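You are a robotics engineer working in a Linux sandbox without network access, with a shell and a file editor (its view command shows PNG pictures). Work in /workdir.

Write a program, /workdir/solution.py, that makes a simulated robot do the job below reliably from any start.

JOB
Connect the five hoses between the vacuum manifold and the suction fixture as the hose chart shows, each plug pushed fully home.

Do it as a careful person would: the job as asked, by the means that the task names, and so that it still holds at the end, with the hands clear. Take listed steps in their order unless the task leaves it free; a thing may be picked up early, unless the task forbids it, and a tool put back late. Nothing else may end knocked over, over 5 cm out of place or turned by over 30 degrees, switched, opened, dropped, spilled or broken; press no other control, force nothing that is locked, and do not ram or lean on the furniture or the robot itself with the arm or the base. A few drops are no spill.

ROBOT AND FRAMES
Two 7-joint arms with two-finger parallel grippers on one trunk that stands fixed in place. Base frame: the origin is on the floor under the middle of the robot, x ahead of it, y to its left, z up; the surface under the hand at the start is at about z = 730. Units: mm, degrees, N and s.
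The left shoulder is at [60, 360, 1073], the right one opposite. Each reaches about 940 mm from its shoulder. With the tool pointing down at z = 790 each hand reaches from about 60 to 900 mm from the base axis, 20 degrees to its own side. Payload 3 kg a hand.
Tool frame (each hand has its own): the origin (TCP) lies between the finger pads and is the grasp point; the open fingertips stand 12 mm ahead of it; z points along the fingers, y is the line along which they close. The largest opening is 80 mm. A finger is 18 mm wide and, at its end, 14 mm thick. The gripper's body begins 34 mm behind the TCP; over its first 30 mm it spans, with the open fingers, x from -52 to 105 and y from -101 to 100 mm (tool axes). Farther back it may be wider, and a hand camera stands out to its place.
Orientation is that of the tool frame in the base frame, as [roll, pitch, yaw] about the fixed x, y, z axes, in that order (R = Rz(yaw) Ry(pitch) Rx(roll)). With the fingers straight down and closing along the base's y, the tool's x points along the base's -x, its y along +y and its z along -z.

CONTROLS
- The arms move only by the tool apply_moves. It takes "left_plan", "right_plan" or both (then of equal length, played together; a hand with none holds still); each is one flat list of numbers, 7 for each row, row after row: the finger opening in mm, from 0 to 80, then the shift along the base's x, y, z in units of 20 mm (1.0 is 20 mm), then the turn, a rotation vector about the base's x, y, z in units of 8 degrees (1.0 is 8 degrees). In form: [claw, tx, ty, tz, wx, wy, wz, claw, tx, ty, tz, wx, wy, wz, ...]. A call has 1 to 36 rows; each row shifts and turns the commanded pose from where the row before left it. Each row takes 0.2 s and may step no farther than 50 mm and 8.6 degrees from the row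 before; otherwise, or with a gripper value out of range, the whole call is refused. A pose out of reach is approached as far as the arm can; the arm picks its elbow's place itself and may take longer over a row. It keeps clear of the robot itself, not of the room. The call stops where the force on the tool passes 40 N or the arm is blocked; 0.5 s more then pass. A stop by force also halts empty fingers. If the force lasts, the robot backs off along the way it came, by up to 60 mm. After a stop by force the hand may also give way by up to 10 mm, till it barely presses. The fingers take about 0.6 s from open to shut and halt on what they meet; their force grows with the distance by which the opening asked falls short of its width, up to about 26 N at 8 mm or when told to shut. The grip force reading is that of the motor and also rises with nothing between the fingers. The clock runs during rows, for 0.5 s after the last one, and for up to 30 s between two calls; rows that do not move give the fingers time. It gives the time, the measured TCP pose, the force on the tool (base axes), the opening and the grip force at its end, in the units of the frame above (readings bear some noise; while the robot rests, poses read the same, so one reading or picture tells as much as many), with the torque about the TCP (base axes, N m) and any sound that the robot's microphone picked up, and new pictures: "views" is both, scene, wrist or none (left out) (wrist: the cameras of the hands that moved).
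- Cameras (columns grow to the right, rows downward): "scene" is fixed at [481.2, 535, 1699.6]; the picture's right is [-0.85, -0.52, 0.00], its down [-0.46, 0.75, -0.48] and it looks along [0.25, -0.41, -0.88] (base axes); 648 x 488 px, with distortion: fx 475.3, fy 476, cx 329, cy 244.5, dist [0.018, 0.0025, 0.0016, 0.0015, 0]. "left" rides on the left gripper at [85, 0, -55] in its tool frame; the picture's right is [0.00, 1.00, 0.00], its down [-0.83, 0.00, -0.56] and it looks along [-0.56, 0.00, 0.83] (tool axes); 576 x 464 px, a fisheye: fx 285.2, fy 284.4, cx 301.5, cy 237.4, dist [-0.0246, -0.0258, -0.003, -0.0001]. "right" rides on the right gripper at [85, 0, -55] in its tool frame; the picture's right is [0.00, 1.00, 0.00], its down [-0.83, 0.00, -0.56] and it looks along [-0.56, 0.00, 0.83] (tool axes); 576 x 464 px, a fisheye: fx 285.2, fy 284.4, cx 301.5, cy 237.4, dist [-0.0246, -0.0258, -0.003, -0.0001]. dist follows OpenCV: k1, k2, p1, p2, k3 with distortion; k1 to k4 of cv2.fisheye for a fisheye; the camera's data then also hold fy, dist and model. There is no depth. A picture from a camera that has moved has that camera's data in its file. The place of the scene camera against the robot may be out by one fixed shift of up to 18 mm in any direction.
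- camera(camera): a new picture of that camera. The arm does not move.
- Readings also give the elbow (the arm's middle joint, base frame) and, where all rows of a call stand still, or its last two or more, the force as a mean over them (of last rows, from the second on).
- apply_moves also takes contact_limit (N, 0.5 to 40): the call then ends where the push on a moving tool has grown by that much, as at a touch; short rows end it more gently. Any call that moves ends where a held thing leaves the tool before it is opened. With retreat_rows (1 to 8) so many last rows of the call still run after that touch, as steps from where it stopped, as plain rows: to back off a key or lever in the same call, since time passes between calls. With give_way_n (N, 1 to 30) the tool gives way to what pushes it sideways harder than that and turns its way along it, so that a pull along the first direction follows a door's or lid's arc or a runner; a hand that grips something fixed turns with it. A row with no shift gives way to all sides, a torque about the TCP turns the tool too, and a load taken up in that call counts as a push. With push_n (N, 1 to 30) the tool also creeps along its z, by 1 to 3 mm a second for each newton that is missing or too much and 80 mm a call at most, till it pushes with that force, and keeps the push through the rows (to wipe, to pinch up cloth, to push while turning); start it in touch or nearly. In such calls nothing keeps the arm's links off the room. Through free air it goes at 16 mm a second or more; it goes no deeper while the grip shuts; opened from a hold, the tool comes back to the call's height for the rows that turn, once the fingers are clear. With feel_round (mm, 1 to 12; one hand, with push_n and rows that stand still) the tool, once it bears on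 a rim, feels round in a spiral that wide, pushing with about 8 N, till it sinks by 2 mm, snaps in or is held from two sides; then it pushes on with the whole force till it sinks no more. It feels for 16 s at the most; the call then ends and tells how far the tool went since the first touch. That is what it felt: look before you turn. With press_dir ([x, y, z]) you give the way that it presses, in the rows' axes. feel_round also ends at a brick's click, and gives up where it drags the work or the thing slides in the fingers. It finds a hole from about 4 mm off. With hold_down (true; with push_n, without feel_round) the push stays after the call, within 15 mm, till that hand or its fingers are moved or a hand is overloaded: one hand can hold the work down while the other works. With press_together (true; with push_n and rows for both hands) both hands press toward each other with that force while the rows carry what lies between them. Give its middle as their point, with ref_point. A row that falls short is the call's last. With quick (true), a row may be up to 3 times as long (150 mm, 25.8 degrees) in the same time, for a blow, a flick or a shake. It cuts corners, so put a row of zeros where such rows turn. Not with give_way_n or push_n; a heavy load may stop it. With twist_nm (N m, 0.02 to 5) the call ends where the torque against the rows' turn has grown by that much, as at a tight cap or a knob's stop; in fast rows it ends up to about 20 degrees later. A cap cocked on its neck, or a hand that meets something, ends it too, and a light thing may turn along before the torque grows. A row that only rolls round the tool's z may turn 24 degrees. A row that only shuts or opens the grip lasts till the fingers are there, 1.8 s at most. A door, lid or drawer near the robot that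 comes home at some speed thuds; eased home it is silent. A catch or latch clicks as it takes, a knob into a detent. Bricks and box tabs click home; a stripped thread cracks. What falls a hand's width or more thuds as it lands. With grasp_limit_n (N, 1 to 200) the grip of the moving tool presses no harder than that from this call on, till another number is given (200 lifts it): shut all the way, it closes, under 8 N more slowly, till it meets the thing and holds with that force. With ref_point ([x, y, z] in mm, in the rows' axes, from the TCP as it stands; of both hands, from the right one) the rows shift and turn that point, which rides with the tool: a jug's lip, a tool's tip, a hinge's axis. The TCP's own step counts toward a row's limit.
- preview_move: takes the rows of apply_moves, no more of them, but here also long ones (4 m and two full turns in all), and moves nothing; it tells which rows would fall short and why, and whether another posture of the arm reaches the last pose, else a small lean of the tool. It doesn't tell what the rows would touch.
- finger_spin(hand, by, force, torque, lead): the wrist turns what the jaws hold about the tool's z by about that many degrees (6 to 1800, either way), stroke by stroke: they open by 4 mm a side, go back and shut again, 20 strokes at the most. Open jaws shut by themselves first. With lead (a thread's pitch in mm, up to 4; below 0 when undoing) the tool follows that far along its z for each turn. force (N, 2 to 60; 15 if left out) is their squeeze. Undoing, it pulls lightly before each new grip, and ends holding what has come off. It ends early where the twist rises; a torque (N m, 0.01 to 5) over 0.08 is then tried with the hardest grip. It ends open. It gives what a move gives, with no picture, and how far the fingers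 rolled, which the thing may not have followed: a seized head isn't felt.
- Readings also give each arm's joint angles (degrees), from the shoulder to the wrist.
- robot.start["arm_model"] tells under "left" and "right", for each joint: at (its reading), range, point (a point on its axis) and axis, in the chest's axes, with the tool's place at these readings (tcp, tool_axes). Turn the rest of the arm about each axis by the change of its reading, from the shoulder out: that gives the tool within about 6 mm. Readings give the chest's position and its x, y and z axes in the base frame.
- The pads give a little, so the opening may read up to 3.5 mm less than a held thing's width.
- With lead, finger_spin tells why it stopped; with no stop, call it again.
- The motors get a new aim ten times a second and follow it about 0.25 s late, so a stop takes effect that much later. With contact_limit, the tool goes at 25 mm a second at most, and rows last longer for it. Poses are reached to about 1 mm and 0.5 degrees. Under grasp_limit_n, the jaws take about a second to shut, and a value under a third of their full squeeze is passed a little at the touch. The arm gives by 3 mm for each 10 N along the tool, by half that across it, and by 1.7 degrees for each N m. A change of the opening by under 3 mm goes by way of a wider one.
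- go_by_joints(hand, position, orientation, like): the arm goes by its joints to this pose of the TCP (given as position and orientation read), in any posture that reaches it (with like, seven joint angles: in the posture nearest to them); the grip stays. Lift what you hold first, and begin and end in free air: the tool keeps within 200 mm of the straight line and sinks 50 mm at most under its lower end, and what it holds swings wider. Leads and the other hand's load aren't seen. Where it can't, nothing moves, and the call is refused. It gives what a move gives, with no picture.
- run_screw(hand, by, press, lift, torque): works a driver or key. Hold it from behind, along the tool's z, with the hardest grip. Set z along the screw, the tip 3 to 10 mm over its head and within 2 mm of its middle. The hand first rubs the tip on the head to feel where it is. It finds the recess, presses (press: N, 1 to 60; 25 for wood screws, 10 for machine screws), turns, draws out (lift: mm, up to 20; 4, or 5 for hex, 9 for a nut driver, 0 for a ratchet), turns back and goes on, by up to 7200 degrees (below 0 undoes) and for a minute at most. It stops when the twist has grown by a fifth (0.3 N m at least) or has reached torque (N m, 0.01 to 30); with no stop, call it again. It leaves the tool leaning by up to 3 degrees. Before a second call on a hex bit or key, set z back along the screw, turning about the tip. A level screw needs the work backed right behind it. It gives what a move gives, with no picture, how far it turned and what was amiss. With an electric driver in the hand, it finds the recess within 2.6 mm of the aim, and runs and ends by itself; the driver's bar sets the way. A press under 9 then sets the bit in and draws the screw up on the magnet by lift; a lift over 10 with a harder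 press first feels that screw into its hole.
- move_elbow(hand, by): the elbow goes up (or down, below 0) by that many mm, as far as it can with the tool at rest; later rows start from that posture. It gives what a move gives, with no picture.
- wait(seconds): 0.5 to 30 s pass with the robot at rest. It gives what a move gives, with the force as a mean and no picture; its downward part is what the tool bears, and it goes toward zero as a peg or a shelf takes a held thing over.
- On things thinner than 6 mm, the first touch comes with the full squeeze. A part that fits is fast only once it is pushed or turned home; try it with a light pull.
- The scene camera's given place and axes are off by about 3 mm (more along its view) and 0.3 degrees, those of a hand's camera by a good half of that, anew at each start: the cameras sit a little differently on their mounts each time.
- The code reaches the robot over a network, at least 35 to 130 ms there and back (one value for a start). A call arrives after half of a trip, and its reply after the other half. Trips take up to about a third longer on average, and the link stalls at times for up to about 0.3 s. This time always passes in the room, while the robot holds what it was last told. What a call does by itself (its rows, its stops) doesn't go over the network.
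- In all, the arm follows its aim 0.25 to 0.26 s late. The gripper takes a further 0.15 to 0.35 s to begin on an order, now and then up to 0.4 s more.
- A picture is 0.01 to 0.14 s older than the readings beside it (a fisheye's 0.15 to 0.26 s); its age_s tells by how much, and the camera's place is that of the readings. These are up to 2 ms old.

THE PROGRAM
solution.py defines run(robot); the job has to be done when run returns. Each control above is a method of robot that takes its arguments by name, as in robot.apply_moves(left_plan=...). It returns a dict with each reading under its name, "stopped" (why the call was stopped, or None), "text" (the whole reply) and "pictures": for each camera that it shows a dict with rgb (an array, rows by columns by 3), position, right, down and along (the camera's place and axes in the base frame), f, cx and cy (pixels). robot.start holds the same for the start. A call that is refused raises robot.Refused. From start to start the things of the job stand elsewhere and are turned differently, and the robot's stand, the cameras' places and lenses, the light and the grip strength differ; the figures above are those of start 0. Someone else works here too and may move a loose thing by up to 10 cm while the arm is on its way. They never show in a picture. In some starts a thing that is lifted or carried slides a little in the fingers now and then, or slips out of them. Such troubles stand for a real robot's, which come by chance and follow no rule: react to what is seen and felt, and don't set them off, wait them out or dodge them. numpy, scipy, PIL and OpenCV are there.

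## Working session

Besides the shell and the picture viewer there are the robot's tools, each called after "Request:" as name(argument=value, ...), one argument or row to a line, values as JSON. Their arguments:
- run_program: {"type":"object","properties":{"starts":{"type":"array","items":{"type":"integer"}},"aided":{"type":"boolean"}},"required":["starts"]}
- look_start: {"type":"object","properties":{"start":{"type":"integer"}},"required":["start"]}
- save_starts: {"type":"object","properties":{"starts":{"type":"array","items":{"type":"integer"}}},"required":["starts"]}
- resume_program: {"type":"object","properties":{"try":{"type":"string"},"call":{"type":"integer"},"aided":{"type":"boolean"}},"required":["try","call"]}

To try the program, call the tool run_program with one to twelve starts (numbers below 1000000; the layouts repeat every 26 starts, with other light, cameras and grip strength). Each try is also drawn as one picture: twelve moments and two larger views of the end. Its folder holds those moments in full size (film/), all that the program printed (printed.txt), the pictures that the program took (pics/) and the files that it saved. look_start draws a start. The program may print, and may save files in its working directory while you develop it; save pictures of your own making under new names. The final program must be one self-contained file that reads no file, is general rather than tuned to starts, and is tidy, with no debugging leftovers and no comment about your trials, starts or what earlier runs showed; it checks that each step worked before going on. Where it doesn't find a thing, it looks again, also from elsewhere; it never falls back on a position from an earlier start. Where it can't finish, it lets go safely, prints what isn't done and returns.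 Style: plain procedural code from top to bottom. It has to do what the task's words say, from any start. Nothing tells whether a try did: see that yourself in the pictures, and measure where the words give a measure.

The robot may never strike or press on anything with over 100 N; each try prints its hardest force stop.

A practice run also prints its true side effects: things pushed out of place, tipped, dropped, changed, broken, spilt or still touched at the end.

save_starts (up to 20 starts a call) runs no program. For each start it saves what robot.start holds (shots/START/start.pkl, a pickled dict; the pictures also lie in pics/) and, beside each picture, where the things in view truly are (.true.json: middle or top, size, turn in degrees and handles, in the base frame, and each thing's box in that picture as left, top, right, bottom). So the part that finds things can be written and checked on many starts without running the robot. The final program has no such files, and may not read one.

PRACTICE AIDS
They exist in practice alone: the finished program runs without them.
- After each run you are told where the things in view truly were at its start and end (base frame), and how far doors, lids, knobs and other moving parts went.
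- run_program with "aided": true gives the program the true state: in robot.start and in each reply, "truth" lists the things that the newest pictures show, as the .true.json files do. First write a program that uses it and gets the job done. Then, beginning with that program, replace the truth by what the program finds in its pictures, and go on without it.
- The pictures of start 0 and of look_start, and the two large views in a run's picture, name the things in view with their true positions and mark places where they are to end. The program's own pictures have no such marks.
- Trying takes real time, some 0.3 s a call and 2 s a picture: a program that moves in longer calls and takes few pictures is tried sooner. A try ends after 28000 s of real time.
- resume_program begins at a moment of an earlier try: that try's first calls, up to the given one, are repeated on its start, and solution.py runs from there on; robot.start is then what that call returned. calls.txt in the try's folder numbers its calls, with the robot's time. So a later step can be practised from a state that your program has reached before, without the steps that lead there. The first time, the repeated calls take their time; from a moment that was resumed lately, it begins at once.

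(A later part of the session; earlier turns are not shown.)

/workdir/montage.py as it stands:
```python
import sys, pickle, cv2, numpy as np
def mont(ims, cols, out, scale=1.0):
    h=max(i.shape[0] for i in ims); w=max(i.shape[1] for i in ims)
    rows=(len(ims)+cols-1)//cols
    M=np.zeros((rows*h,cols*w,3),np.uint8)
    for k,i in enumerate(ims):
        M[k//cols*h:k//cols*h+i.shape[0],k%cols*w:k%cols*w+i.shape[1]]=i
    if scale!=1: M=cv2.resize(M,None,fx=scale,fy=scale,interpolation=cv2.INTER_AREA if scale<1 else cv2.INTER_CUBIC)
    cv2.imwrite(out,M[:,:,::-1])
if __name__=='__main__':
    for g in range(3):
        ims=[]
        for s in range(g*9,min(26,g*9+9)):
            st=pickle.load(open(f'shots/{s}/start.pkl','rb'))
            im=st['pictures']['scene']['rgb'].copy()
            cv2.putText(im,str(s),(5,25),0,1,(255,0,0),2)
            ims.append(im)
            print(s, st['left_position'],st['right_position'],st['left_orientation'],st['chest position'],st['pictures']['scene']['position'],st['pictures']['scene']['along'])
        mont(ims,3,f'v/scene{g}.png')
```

View /workdir/v/scene0.png

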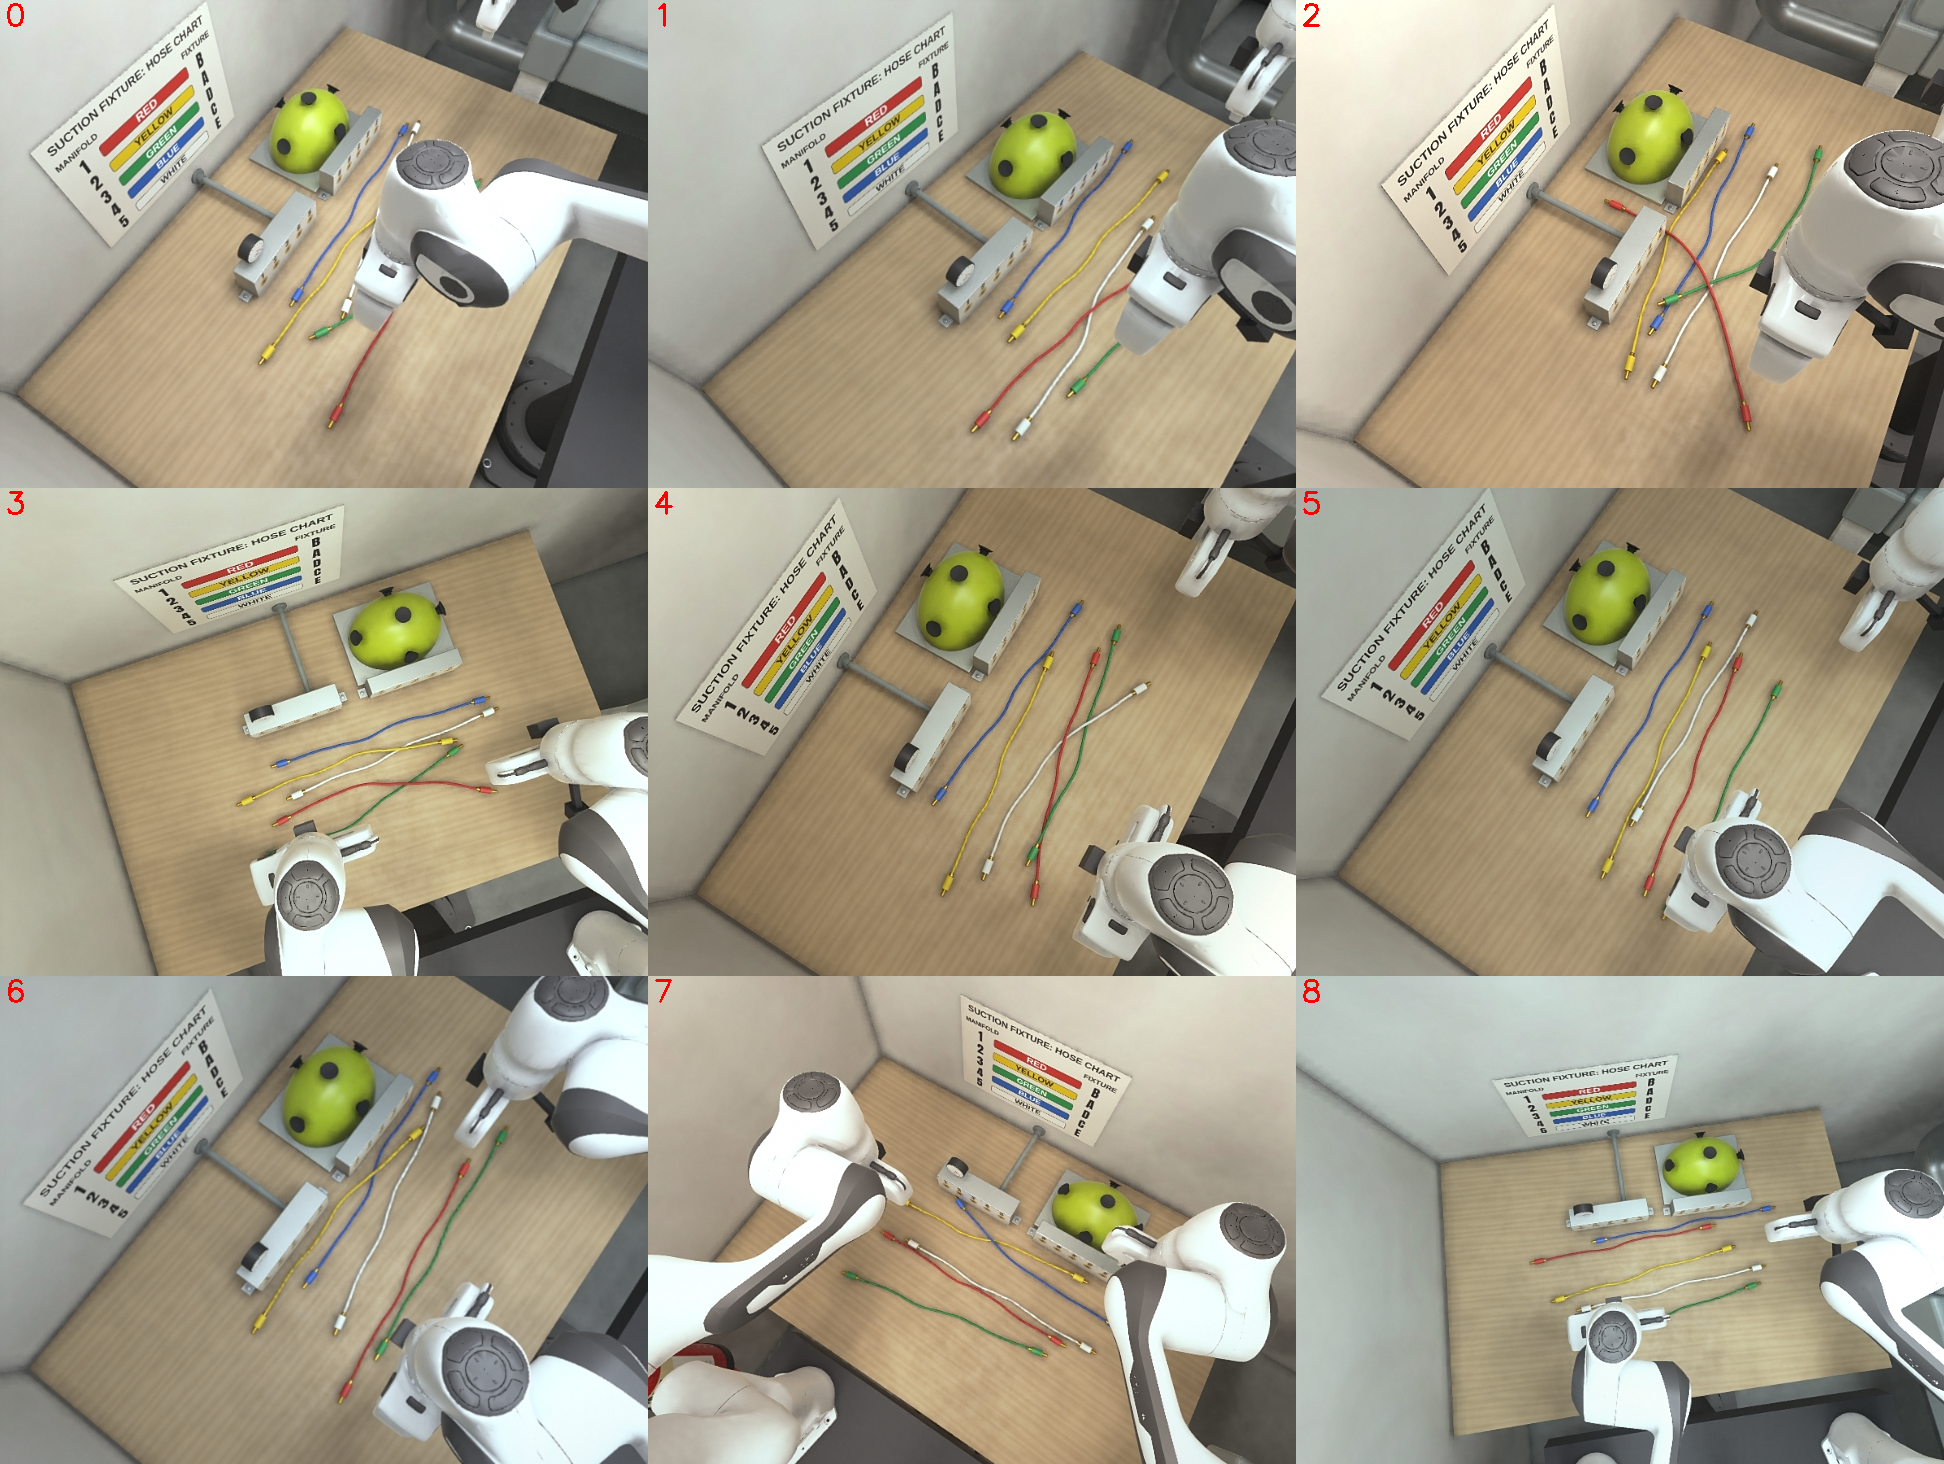

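View /workdir/v/scene1.png

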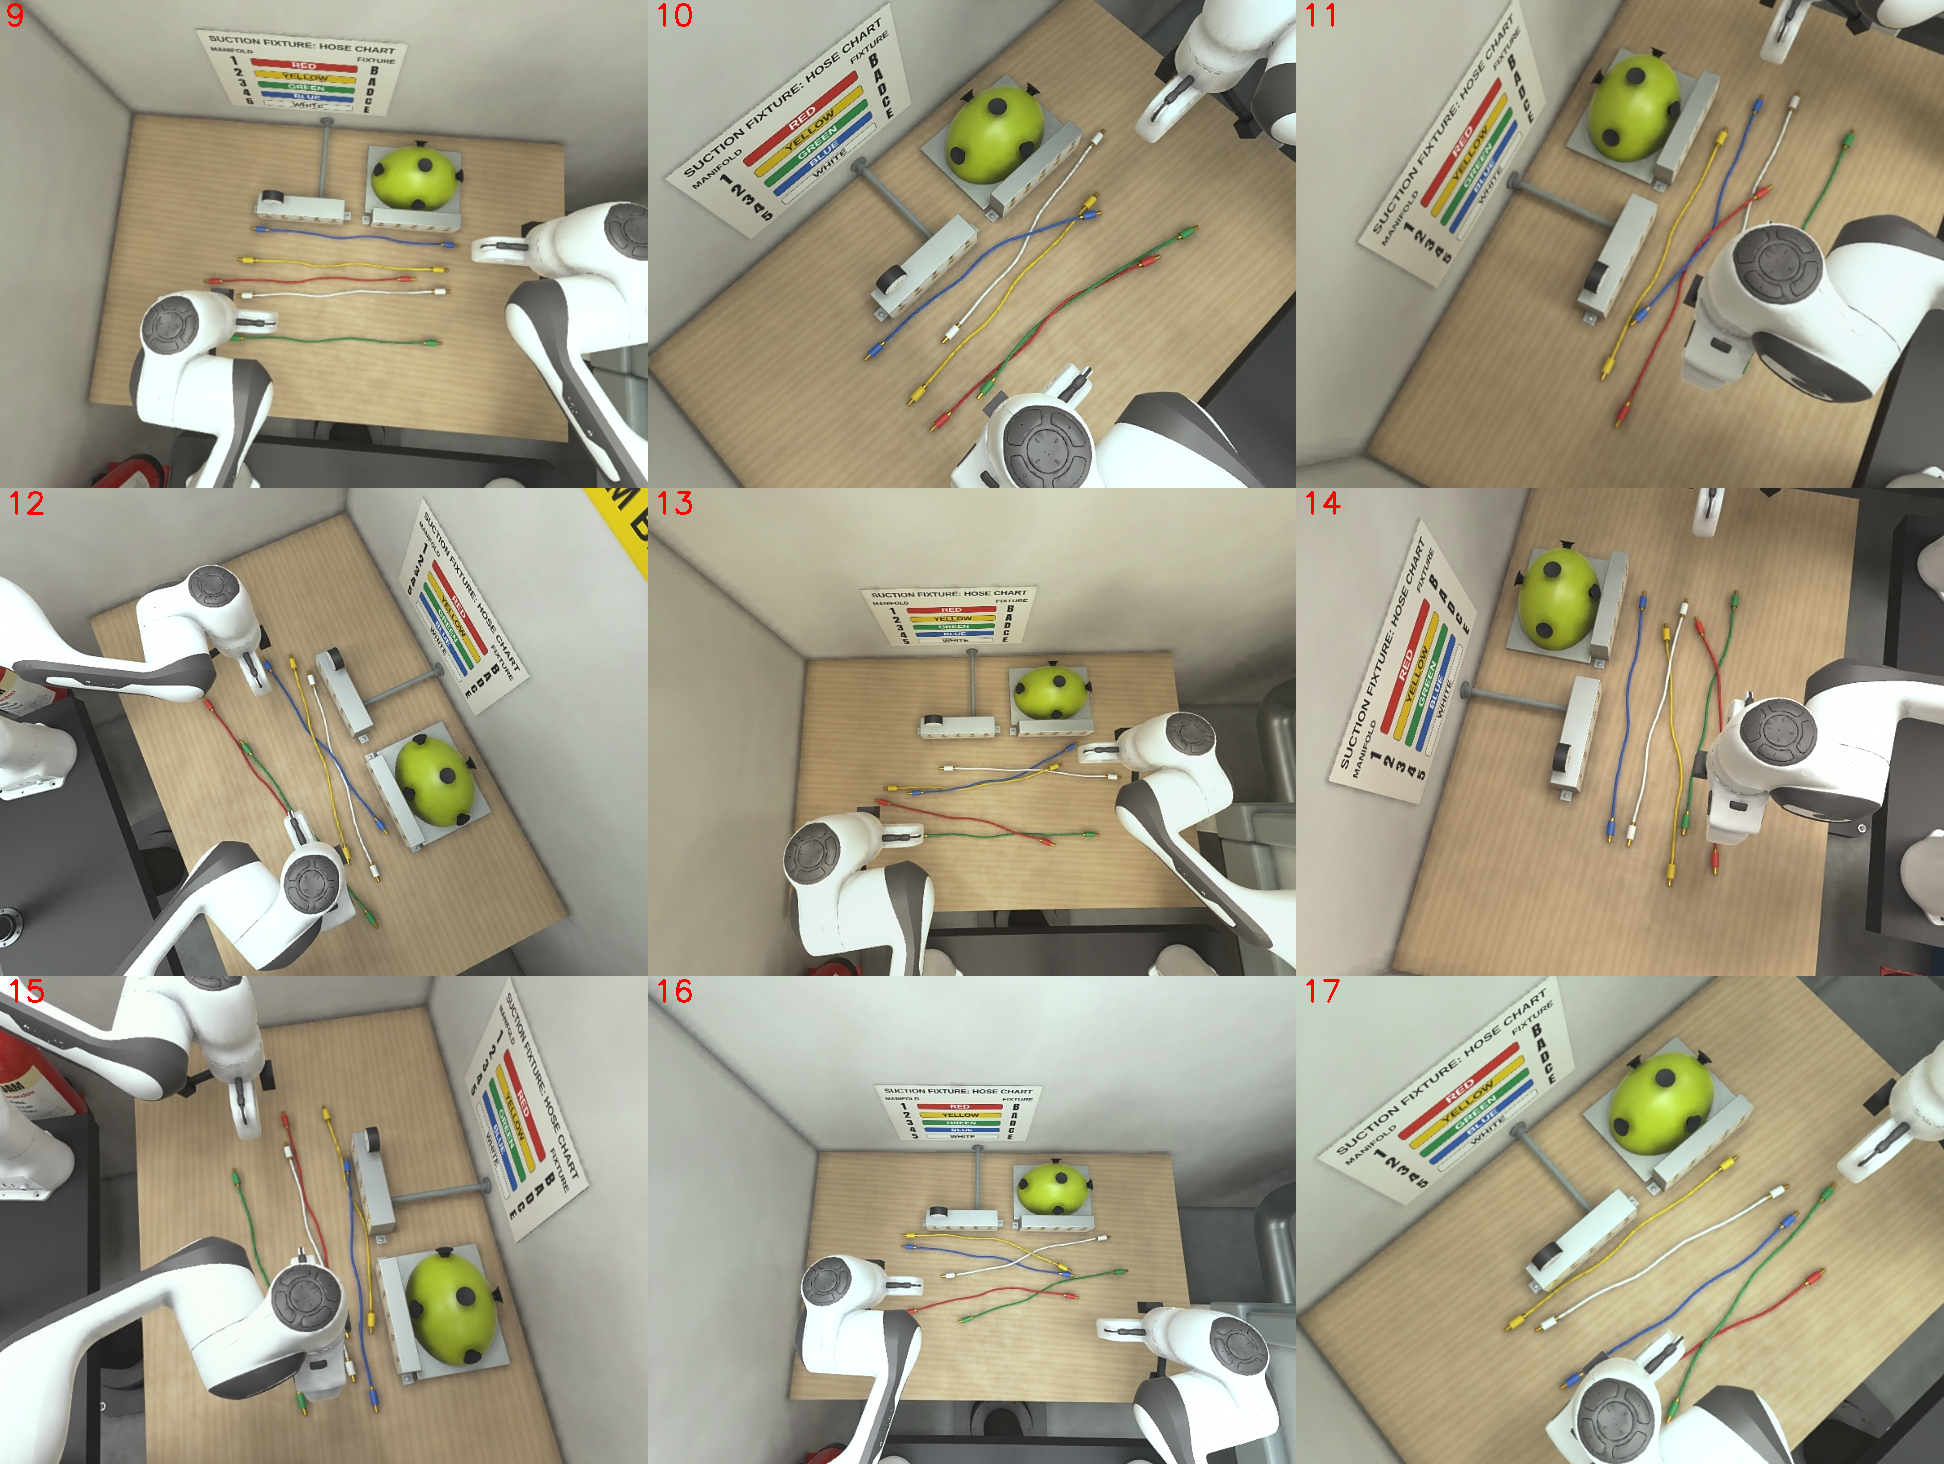

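View /workdir/v/scene2.png

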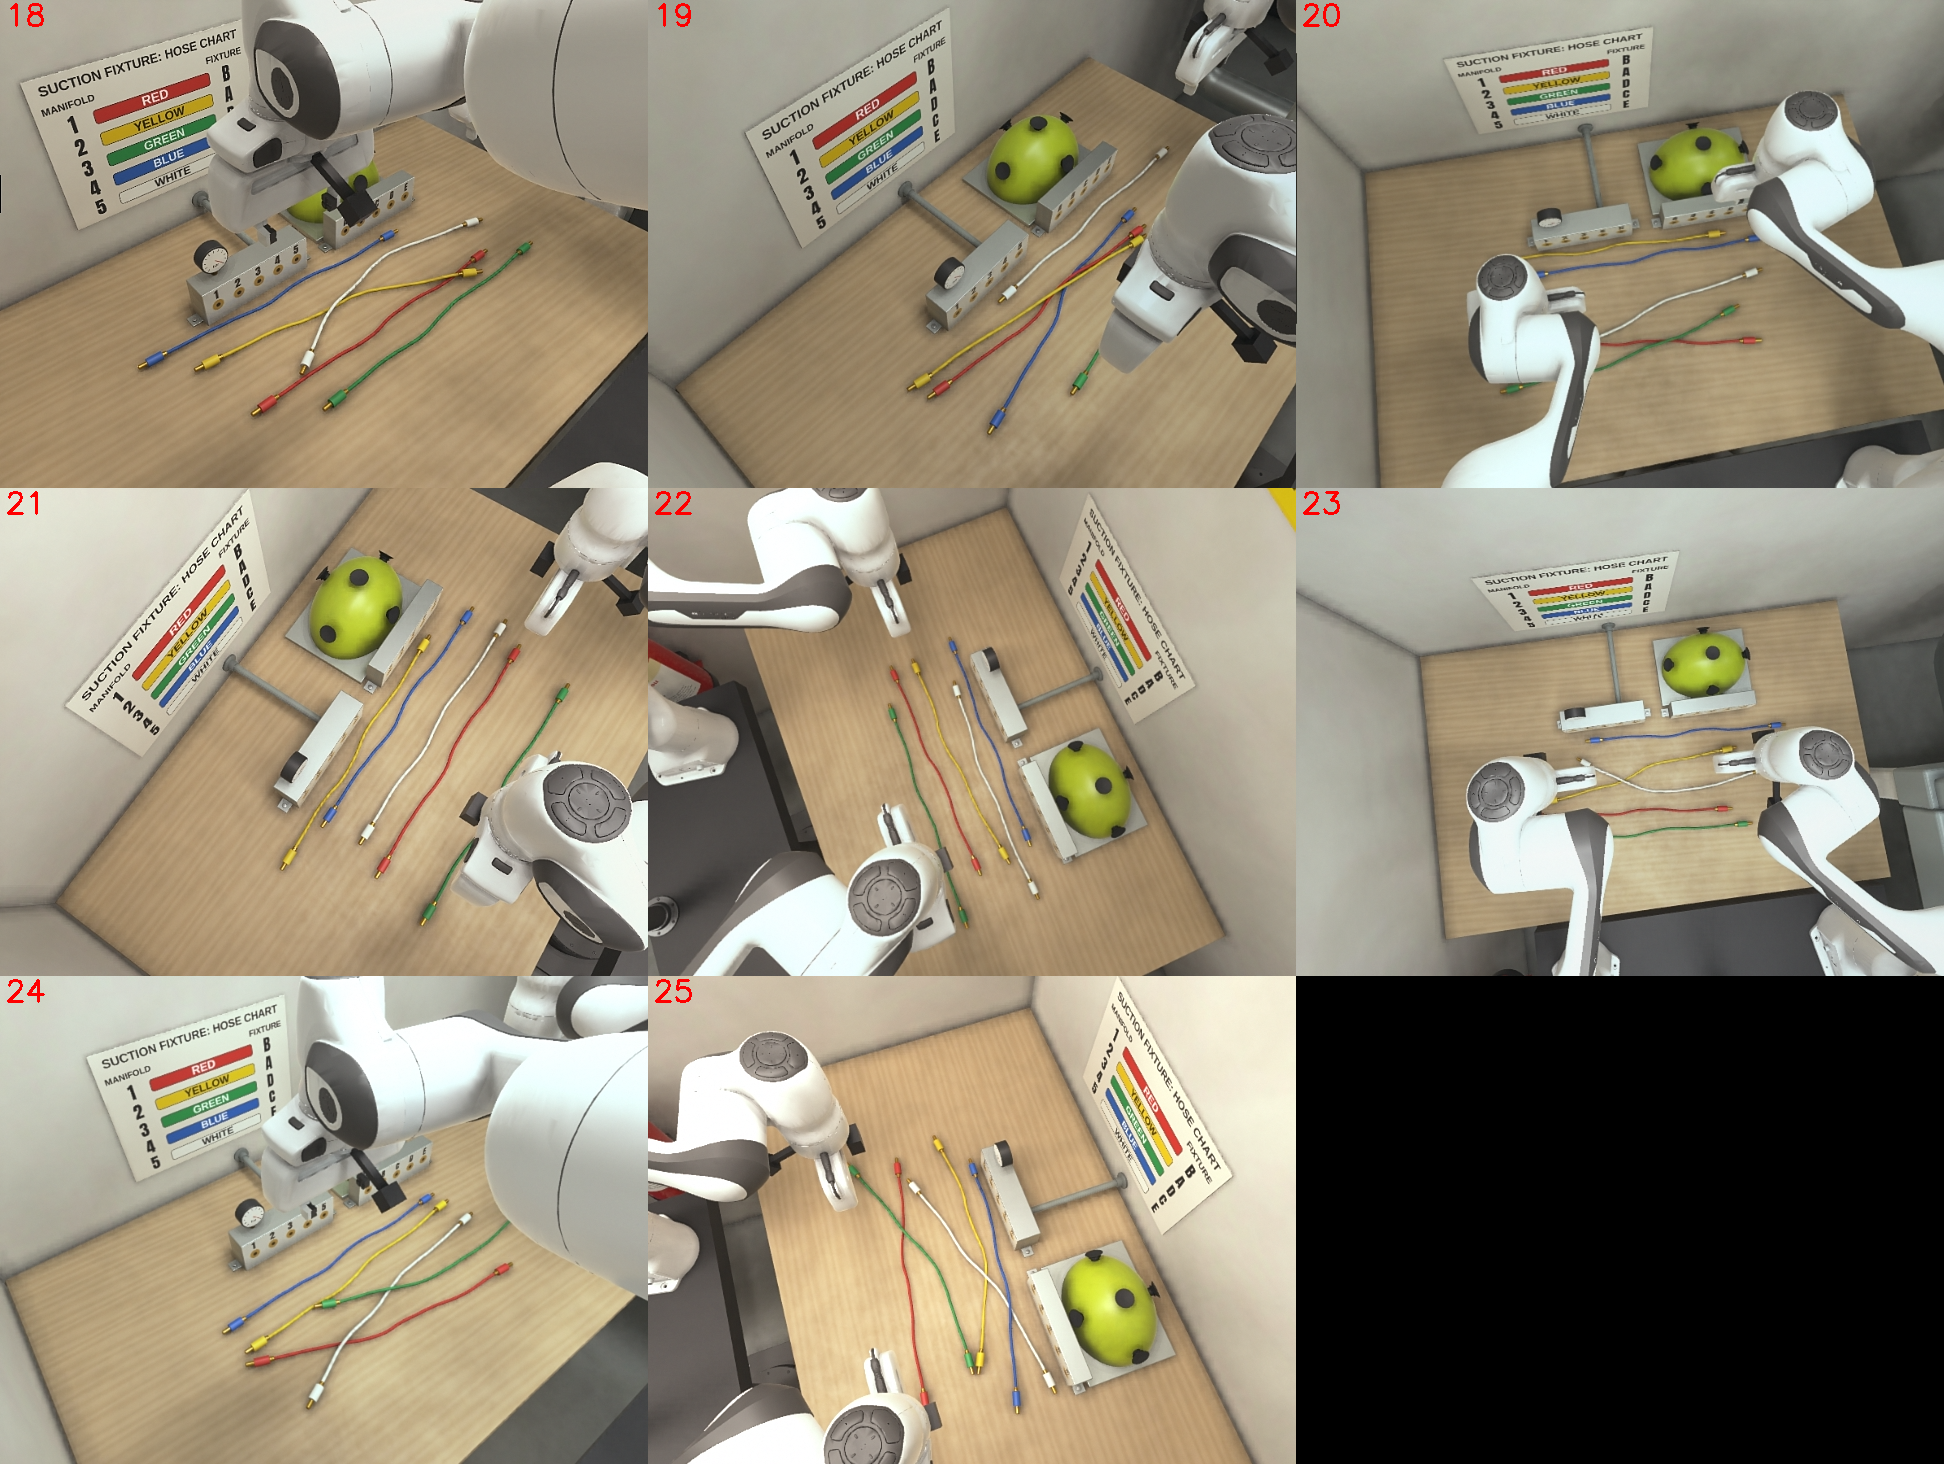

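```bash
cd /workdir; python3 -c "
import json
for s in range(26):
    seen={}
    for c in ['scene','left','right']:
        for t in json.load(open(f'shots/{s}/pics/000_{c}.true.json'))['things']:
            seen[(t['name'],tuple(t['centre']))]=t
    print(s,' '.join('%s(%d,%d,%d|%d,%d)'%(k[0][0],*k[1],t['yaw'],t['tilt']) for k,t in seen.items() if 'plug' in k[0]), set(k[0] for k in seen if 'hose' not in k[0]))
"
python3 -c "
import pickle,cv2,numpy as np
from montage import mont
def L(s,c): return pickle.load(open(f'shots/{s}/start.pkl','rb'))['pictures'][c]['rgb']
mont([L(18,'scene')[150:430,130:480],L(2,'scene')[120:400,200:550],L(0,'left')[110:390,130:480],L(0,'right')[80:360,226:576]],2,'v/a.png',2.6)
"
```

```text
0 r(542,408,738|2,90) r(527,-127,738|169,90) y(720,379,738|-1,90) y(663,-155,738|166,90) g(652,287,738|-32,90) g(524,-227,738|171,90) b(737,244,738|17,90) b(755,-294,738|14,90) w(634,211,738|-169,90) w(731,-317,738|8,90) set()
1 r(653,402,738|-2,90) r(572,-129,738|170,90) y(708,229,738|8,90) y(686,-309,738|65,90) g(556,240,738|-2,90) g(488,-293,738|157,90) b(756,200,738|19,90) b(800,-336,738|16,90) w(590,365,738|3,90) w(643,-168,738|6,90) set()
2 r(454,412,738|35,90) r(885,145,738|-88,89) y(682,439,738|32,90) y(737,-92,738|3,90) g(676,287,746|-32,91) g(545,-210,738|-172,90) b(677,342,738|20,90) b(710,-193,738|7,90) w(625,427,738|5,90) w(617,-111,738|168,90) set()
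3 r(586,290,738|6,92) r(489,-225,739|156,93) y(662,358,738|-176,90) y(638,-176,738|-24,88) g(517,342,738|-2,90) g(609,-184,738|-167,90) b(722,246,738|170,90) b(709,-291,738|0,90) w(635,235,738|14,90) w(674,-302,738|157,90) set()
4 r(487,338,738|19,90) r(614,-183,738|-172,90) y(652,415,738|15,90) y(702,-121,738|70,90) g(528,274,739|-156,86) g(598,-258,738|11,90) b(760,266,738|8,90) b(708,-269,738|6,90) w(596,345,738|-172,90) w(492,-169,738|-38,88) set()
5 r(526,363,738|30,90) r(606,-169,738|20,90) y(620,380,738|16,90) y(683,-154,738|81,90) g(468,380,738|8,90) g(498,-157,738|173,90) b(713,290,738|16,90) b(732,-247,738|13,90) w(622,257,738|6,90) w(631,-281,738|169,90) set()
6 r(547,345,738|28,90) r(613,-189,738|18,90) y(771,341,738|-176,90) y(744,-193,738|-22,88) g(537,234,738|10,90) g(588,-301,738|174,90) b(741,205,738|4,90) b(791,-328,738|7,90) w(636,244,738|16,90) w(751,-282,738|-170,90) set()
7 r(505,428,738|20,90) r(500,-110,738|11,90) y(613,447,738|149,90) y(676,-86,738|5,90) g(360,449,738|14,90) g(451,-81,738|179,90) b(691,307,738|-23,90) b(612,-221,738|-178,90) w(521,355,738|5,90) w(525,-183,738|169,90) set()
8 r(678,458,738|25,90) r(708,-79,738|14,90) y(555,407,738|18,90) y(632,-126,738|75,90) g(413,351,738|15,90) g(510,-178,738|-180,90) b(714,263,738|16,90) b(737,-274,738|14,90) w(517,333,738|9,90) w(561,-204,738|174,90) set()
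9 r(570,450,738|27,90) r(617,-86,738|16,90) y(636,364,738|11,90) y(650,-174,738|65,90) g(422,375,738|8,90) g(450,-162,738|173,90) b(726,337,738|13,90) b(721,-201,738|11,90) w(537,355,738|10,90) w(590,-180,738|175,90) set()
10 r(499,454,738|-2,90) r(427,-74,738|159,90) y(567,453,738|-179,90) y(600,-84,738|10,90) g(482,349,738|4,90) g(411,-179,738|165,91) b(687,457,738|-1,90) b(579,-61,739|180,84) w(606,324,738|7,90) w(690,-206,738|35,90) set()
11 r(599,432,738|177,90) r(528,-91,738|-47,87) y(661,368,738|32,90) y(654,-170,738|28,90) g(431,256,738|2,90) g(409,-282,738|167,90) b(647,253,738|-28,88) b(613,-276,738|-179,90) w(532,221,738|7,90) w(545,-317,738|175,90) set()
12 r(490,311,738|110,90) r(600,-216,738|30,90) y(749,321,738|171,90) y(659,-209,738|-12,90) g(536,155,738|16,90) g(648,-372,738|-171,90) b(682,346,738|8,90) b(771,-184,738|-169,90) w(775,255,738|167,90) w(705,-278,738|1,90) set()
13 r(555,518,738|166,90) r(419,-2,738|-23,89) y(597,489,738|179,90) y(655,-42,738|0,87) g(448,398,738|120,90) g(441,-140,738|3,90) b(580,412,738|-2,91) b(718,-101,739|-124,95) w(657,309,738|179,90) w(618,-228,738|-6,90) set()
14 r(501,421,738|-172,90) r(616,-96,738|29,90) y(587,462,738|151,90) y(688,-64,738|17,90) g(574,357,738|-1,90) g(544,-180,738|-180,90) b(725,401,738|17,90) b(757,-136,738|15,90) w(682,402,739|-156,94) w(658,-136,738|-5,90) set()
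15 r(655,393,738|27,90) r(714,-142,738|19,90) y(761,392,738|-178,90) y(773,-141,738|-9,90) g(515,252,738|14,90) g(600,-279,738|179,90) b(788,239,739|-30,86) b(748,-297,738|-179,90) w(650,302,738|13,90) w(711,-232,738|164,90) set()
16 r(536,339,738|-166,90) r(591,-189,738|-24,87) y(788,350,738|-179,90) y(683,-169,738|-44,87) g(513,156,738|138,90) g(673,-356,738|10,90) b(749,351,738|-1,90) b(661,-179,738|162,90) w(654,212,738|-172,90) w(785,-307,738|8,90) set()
17 r(582,397,738|164,90) r(479,-130,738|137,90) y(804,374,738|6,90) y(764,-163,738|63,90) g(479,253,738|-152,89) g(584,-272,738|8,90) b(647,362,738|-1,90) b(595,-173,738|164,90) w(760,328,738|-7,90) w(653,-199,738|158,90) set()
18 r(503,308,738|95,90) r(495,-230,738|14,90) y(631,332,738|-6,90) y(475,-176,738|-170,87) g(437,218,738|8,90) g(447,-320,738|159,90) b(699,401,738|10,90) b(662,-136,738|7,90) w(524,205,738|21,89) w(571,-307,738|163,90) set()
19 r(688,430,738|-10,90) r(618,-102,738|169,90) y(723,444,738|-13,90) y(603,-81,738|167,91) g(512,252,738|10,90) g(562,-283,738|175,90) b(577,403,738|12,90) b(655,-126,738|146,90) w(723,201,738|4,90) w(700,-336,738|144,90) set()
20 r(488,362,738|167,90) r(400,-169,738|-3,90) y(698,389,738|7,90) y(669,-148,738|62,90) g(391,390,738|4,90) g(478,-138,738|-160,90) b(645,296,738|13,90) b(641,-242,738|11,90) w(413,301,738|21,88) w(558,-213,738|-171,90) set()
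21 r(606,291,738|20,90) r(606,-247,738|8,90) y(768,380,738|11,90) y(780,-158,738|66,90) g(489,315,738|3,90) g(478,-222,738|168,90) b(747,268,738|13,90) b(736,-270,738|10,90) w(666,255,738|4,90) w(660,-283,738|169,90) set()
22 r(558,342,738|23,90) r(566,-196,738|12,90) y(618,338,738|147,90) y(639,-199,738|18,90) g(515,245,738|2,90) g(490,-293,738|167,90) b(733,356,738|12,90) b(708,-181,738|9,90) w(695,236,738|10,90) w(672,-301,738|47,90) set()
23 r(479,448,738|16,90) r(427,-87,738|6,90) y(516,403,738|7,90) y(595,-128,738|178,90) g(399,400,738|2,90) g(377,-137,738|167,90) b(673,257,738|11,90) b(644,-280,738|8,90) w(612,293,738|-38,90) w(523,-213,738|-166,90) set()
24 r(612,375,738|110,90) r(477,-142,738|4,90) y(643,361,738|7,90) y(685,-175,738|147,90) g(634,204,738|-25,90) g(564,-318,738|-169,90) b(705,374,738|16,90) b(723,-164,738|13,90) w(501,332,738|21,89) w(622,-189,738|-173,90) set()
25 r(611,392,738|167,90) r(516,-137,738|-4,90) y(724,420,738|180,90) y(649,-101,738|-23,90) g(507,421,738|-157,90) g(628,-95,738|-3,90) b(783,330,738|-2,90) b(695,-198,738|163,90) w(634,330,738|-161,90) w(774,-187,738|5,90) set()
```

View /workdir/v/a.png

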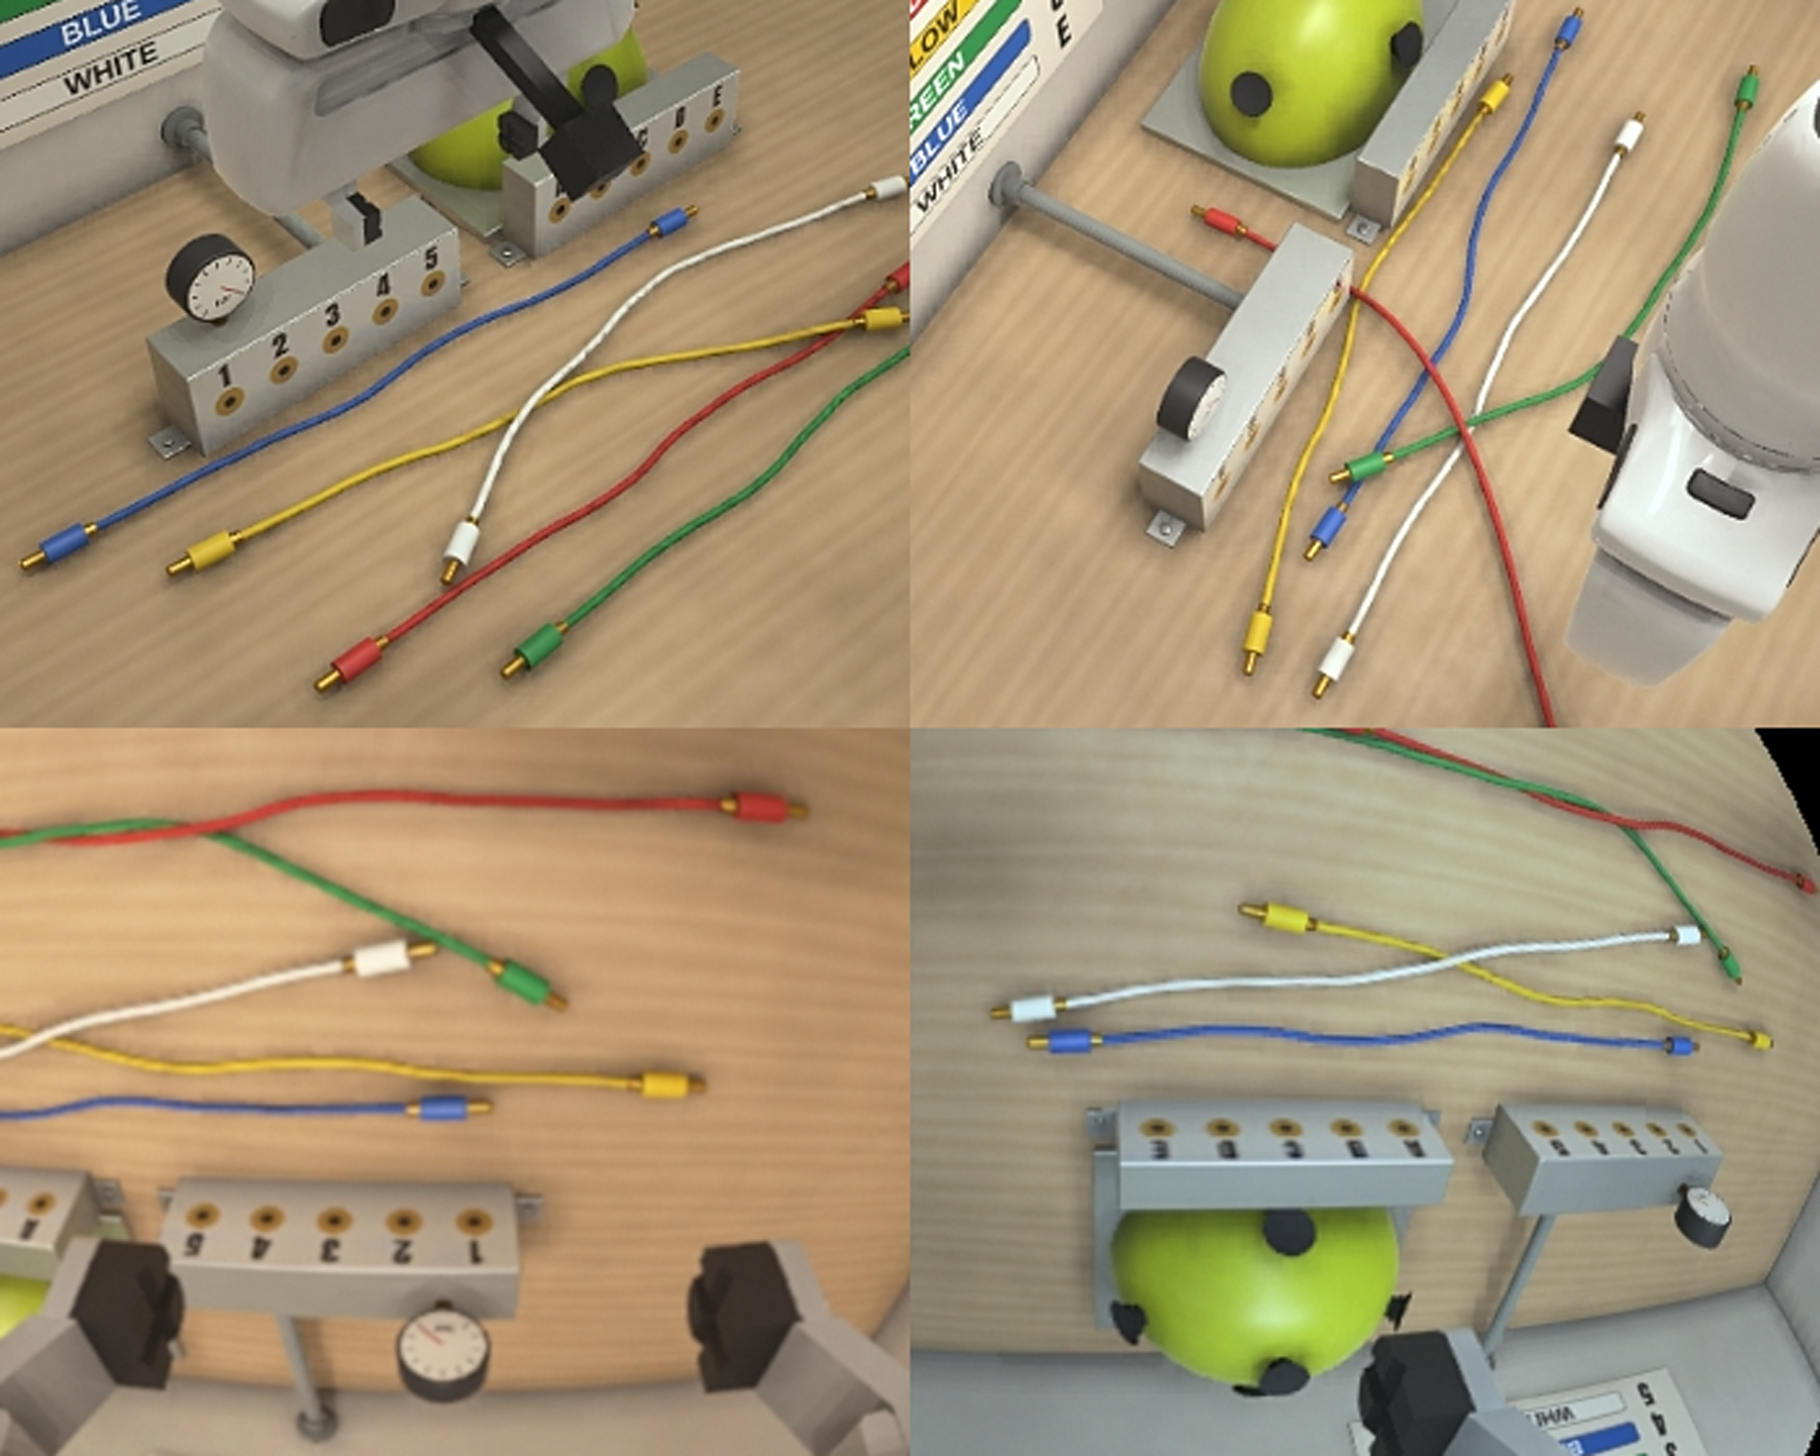

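```bash
cd /workdir; cat > geo.py <<'E'
import numpy as np, cv2, pickle
def cam_axes(c):
    return np.array([c['right'],c['down'],c['along']],float)
def project(c,P):
    P=np.asarray(P,float); q=(P-np.asarray(c['position']))@cam_axes(c).T
    k=np.asarray(c['dist'],float)
    if c['model']=='fisheye':
        r=np.hypot(q[...,0],q[...,1])+1e-9; t=np.arctan2(r,q[...,2]); t2=t*t
        s=t*(1+t2*(k[0]+t2*(k[1]+t2*(k[2]+t2*k[3]))))/r
        x,y=q[...,0]*s,q[...,1]*s
    else:
        a,b=q[...,0]/q[...,2],q[...,1]/q[...,2]; r2=a*a+b*b; s=1+r2*(k[0]+r2*(k[1]+r2*k[4]))
        x=a*s+2*k[2]*a*b+k[3]*(r2+2*a*a); y=b*s+k[2]*(r2+2*b*b)+2*k[3]*a*b
    return np.stack([c['f']*x+c['cx'],c['fy']*y+c['cy']],-1)
def rays(c,uv):
    uv=np.asarray(uv,float); k=np.asarray(c['dist'],float)
    x=(uv[...,0]-c['cx'])/c['f']; y=(uv[...,1]-c['cy'])/c['fy']
    if c['model']=='fisheye':
        d=np.hypot(x,y)+1e-12; t=d.copy()
        for _ in range(12):
            t2=t*t; t=np.minimum(d/(1+t2*(k[0]+t2*(k[1]+t2*(k[2]+t2*k[3])))),1.45)
        q=np.stack([np.sin(t)*x/d,np.sin(t)*y/d,np.cos(t)],-1)
    else:
        a,b=x.copy(),y.copy()
        for _ in range(8):
            r2=a*a+b*b; s=1+r2*(k[0]+r2*(k[1]+r2*k[4]))
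            a,b=(x-2*k[2]*a*b-k[3]*(r2+2*a*a))/s,(y-k[2]*(r2+2*b*b)-2*k[3]*a*b)/s
        q=np.stack([a,b,np.ones_like(a)],-1); q/=np.linalg.norm(q,axis=-1,keepdims=True)
    return q@cam_axes(c)
def tri(obs):
    A=np.zeros((3,3));b=np.zeros(3)
    for c,uv in obs:
        d=rays(c,uv); M=np.eye(3)-np.outer(d,d); A+=M; b+=M@np.asarray(c['position'])
    return np.linalg.solve(A,b)
def load(s): return pickle.load(open(f'/workdir/shots/{s}/start.pkl','rb'))
E
python3 -c "
from geo import *
st=load(0);L=st['pictures']['left'];R=st['pictures']['right']
l=lambda x,y:(130+x/2.6-.3,110+(y-728)/2.6-.3); r=lambda x,y:(226+(x-910)/2.6-.3,80+(y-728)/2.6-.3)
for n,a,b in [('1',(473,1221),(1688,1130)),('2',(403,1221),(1659,1130)),('3',(334,1220),(1624,1129)),('4',(267,1218),(1586,1129)),('5',(203,1215),(1545,1129)),('A',(41,1203),(1404,1129)),('gauge',(443,1350),(1707,1213)),('top5',(157,1262),(1538,1170)),('top1',(520,1275),(1722,1160))]:
    print(n,tri([(L,l(*a)),(R,r(*b))]).round(1))
"
python3 -c "
import pickle,cv2,numpy as np
from montage import mont
def L(s,c): return pickle.load(open(f'shots/{s}/start.pkl','rb'))['pictures'][c]['rgb']
mont([L(2,'left'),L(2,'right')],2,'v/a.png',1.6)
"
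```

```text
1 [805.2 256.2 771.3]
2 [804.7 211.8 772. ]
3 [805.9 166.9 770.1]
4 [806.8 122.  769.1]
5 [807.   77.2 769. ]
A [806.5 -52.4 769.6]
gauge [836.3 237.3 850.5]
top5 [816.3  51.9 807.4]
top1 [813.4 284.  808.9]
```

View /workdir/v/a.png

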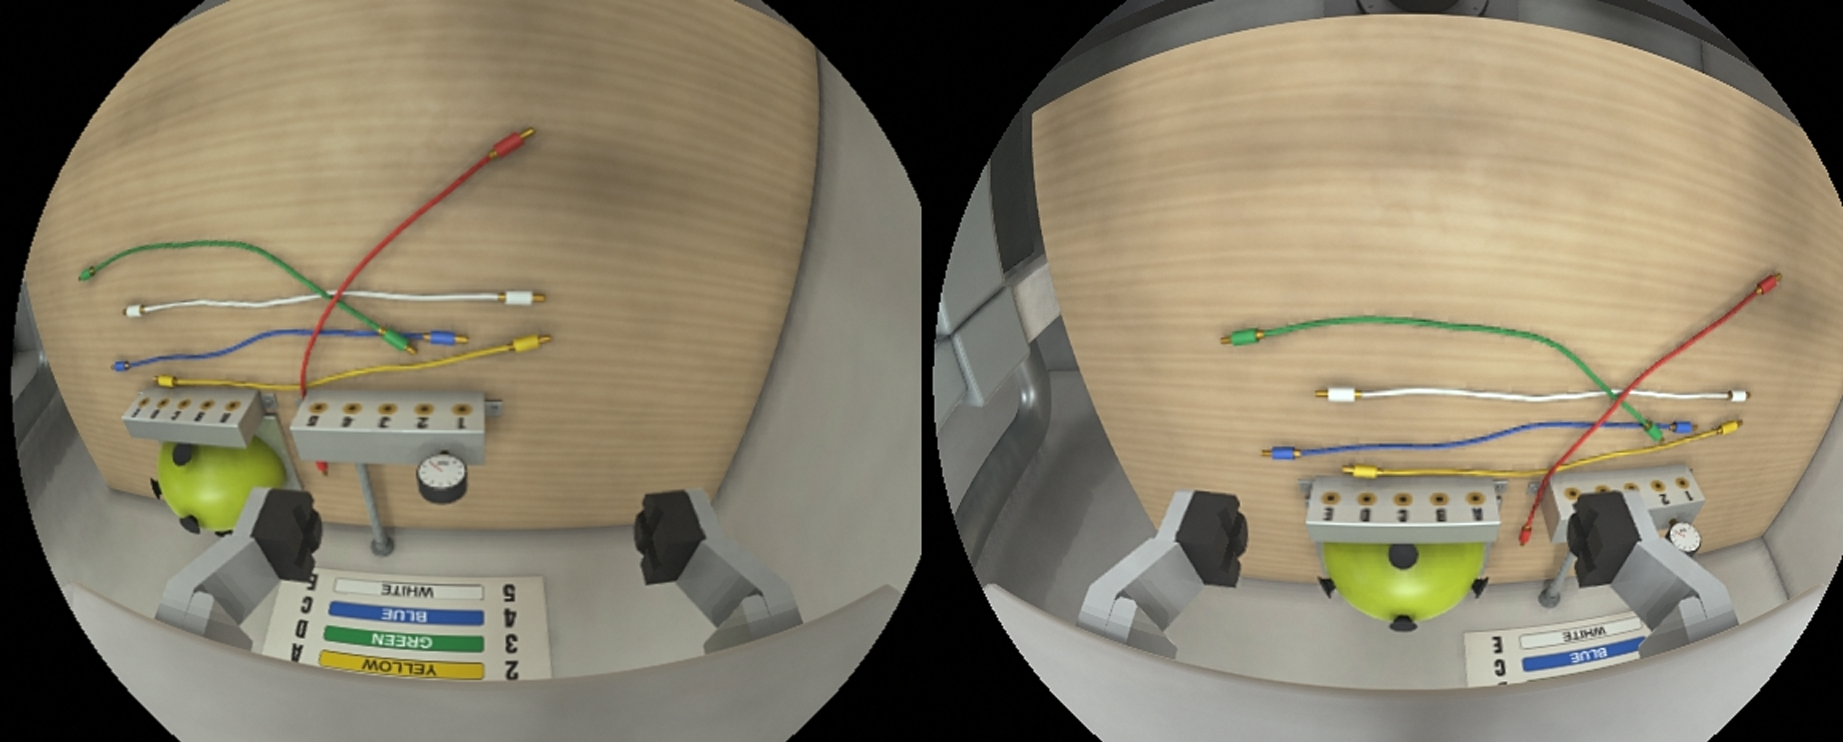

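```bash
cd /workdir; cat > explib.py <<'E'
import numpy as np, cv2, pickle, time
from scipy.spatial.transform import Rotation as Rot
S={}
def note(r,tag='',full=False):
    S['r']=r
    if full: print('--',tag,'\n'+r['text'])
    else:
        h=S.get('h','left')
        print('--',tag,'t',r['t'],r['stopped'],r[h+'_position'],r[h+'_orientation'],'F',r[h+'_force'],'M',r[h+'_moment'],'o',r[h+'_opening'],r[h+'_grasp_force'],'q',r[h+'_joint angles'],r.get('sound'))
    return r
def pose(h):
    r=S['r']; return np.array(r[h+'_position'],float),Rot.from_euler('xyz',r[h+'_orientation'],degrees=True).as_matrix()
def ori(yaw,tilt,roll=0):
    # yaw: heading of plug tip; tilt: fingers lean toward the tip
    base=np.diag([-1.,1,-1])
    return Rot.from_euler('z',yaw,degrees=True).as_matrix()@Rot.from_euler('x',roll,degrees=True).as_matrix()@Rot.from_euler('y',-tilt,degrees=True).as_matrix()@base
def rows(p0,R0,p,R,o,step=40,turn=8,n=None):
    d=np.asarray(p,float)-p0; w=Rot.from_matrix(R@R0.T).as_rotvec(degrees=True)
    n=n or max(1,int(np.ceil(max(np.linalg.norm(d)/step,np.linalg.norm(w)/turn))))
    return [[o,*(d/n/20),*(w/n/8)]]*n
def go(robot,h,p,R=None,o=None,step=40,tag='',still=0,full=False,**kw):
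    p0,R0=pose(h); S['h']=h
    if R is None: R=R0
    if o is None: o=S.get('o'+h,80)
    S['o'+h]=o
    rw=rows(p0,R0,p,R,o,step)+[[o,0,0,0,0,0,0]]*still
    while rw:
        r=note(robot.apply_moves(**{h+'_plan':[float(x) for a in rw[:36] for x in a]},**kw),tag,full); rw=rw[36:]
        if r['stopped']: break
    return r
def grip(robot,h,o,**kw):
    S['o'+h]=o; S['h']=h
    return note(robot.apply_moves(**{h+'_plan':[o,0,0,0,0,0,0]},**kw),'grip')
def snap(robot,c,name=None):
    r=robot.camera(camera=c)
    if name: pickle.dump((r,S['r']),open(name+'.pkl','wb'))
    return r
def truth(r,name):
    return [t for t in r.get('truth',[]) if t['name']==name]
E
cat > e1.py <<'E'
def run(robot):
    note(robot.start,'start')
    print(robot.start['truth'][:2])
    go(robot,'left',[700,167,850],ori(0,15),full=True)
    r=snap(robot,'left','a1'); print(r['text'], r.keys())
    go(robot,'left',[760,167,790],ori(0,15))
    snap(robot,'left','a2')
    go(robot,'left',[760,212,790],ori(0,0))
    snap(robot,'left','a3')
    for tilt in (0,10,20):
      for P in ([830,50,775],[830,250,775],[830,400,775]):
        p0,R0=pose('left')
        r=robot.preview_move(left_plan=[float(x) for a in rows(p0,R0,P,ori(0,tilt),80) for x in a])
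        print(tilt,P,r['text'], [k for k in r])
    go(robot,'left',[600,300,900],ori(0,10))
    go(robot,'left',[542,412,830],ori(92,10),o=40)
    snap(robot,'left','a4')
    go(robot,'left',[542,412,770],ori(92,10))
    snap(robot,'left','a5')
    go(robot,'left',[542,412,738],ori(92,10),contact_limit=4,step=5,full=True)
    p,R=pose('left')
    go(robot,'left',p+[0,0,1.5])
    snap(robot,'left','a6')
    grip(robot,'left',0)
    snap(robot,'left','a7')
    go(robot,'left',p+[0,0,80])
    r=snap(robot,'left','a8'); print(truth(r,'red hose plug'))
    go(robot,'left',[600,250,830],ori(0,10))
    r=snap(robot,'left','a9'); print(truth(r,'red hose plug'))
    go(robot,'right',[620,60,850],ori(90,35))
    r=snap(robot,'right','a10'); print(truth(r,'red hose plug'))
    snap(robot,'scene','a11')
E
cat explib.py e1.py > solution.py
```

```text
(no output)
```

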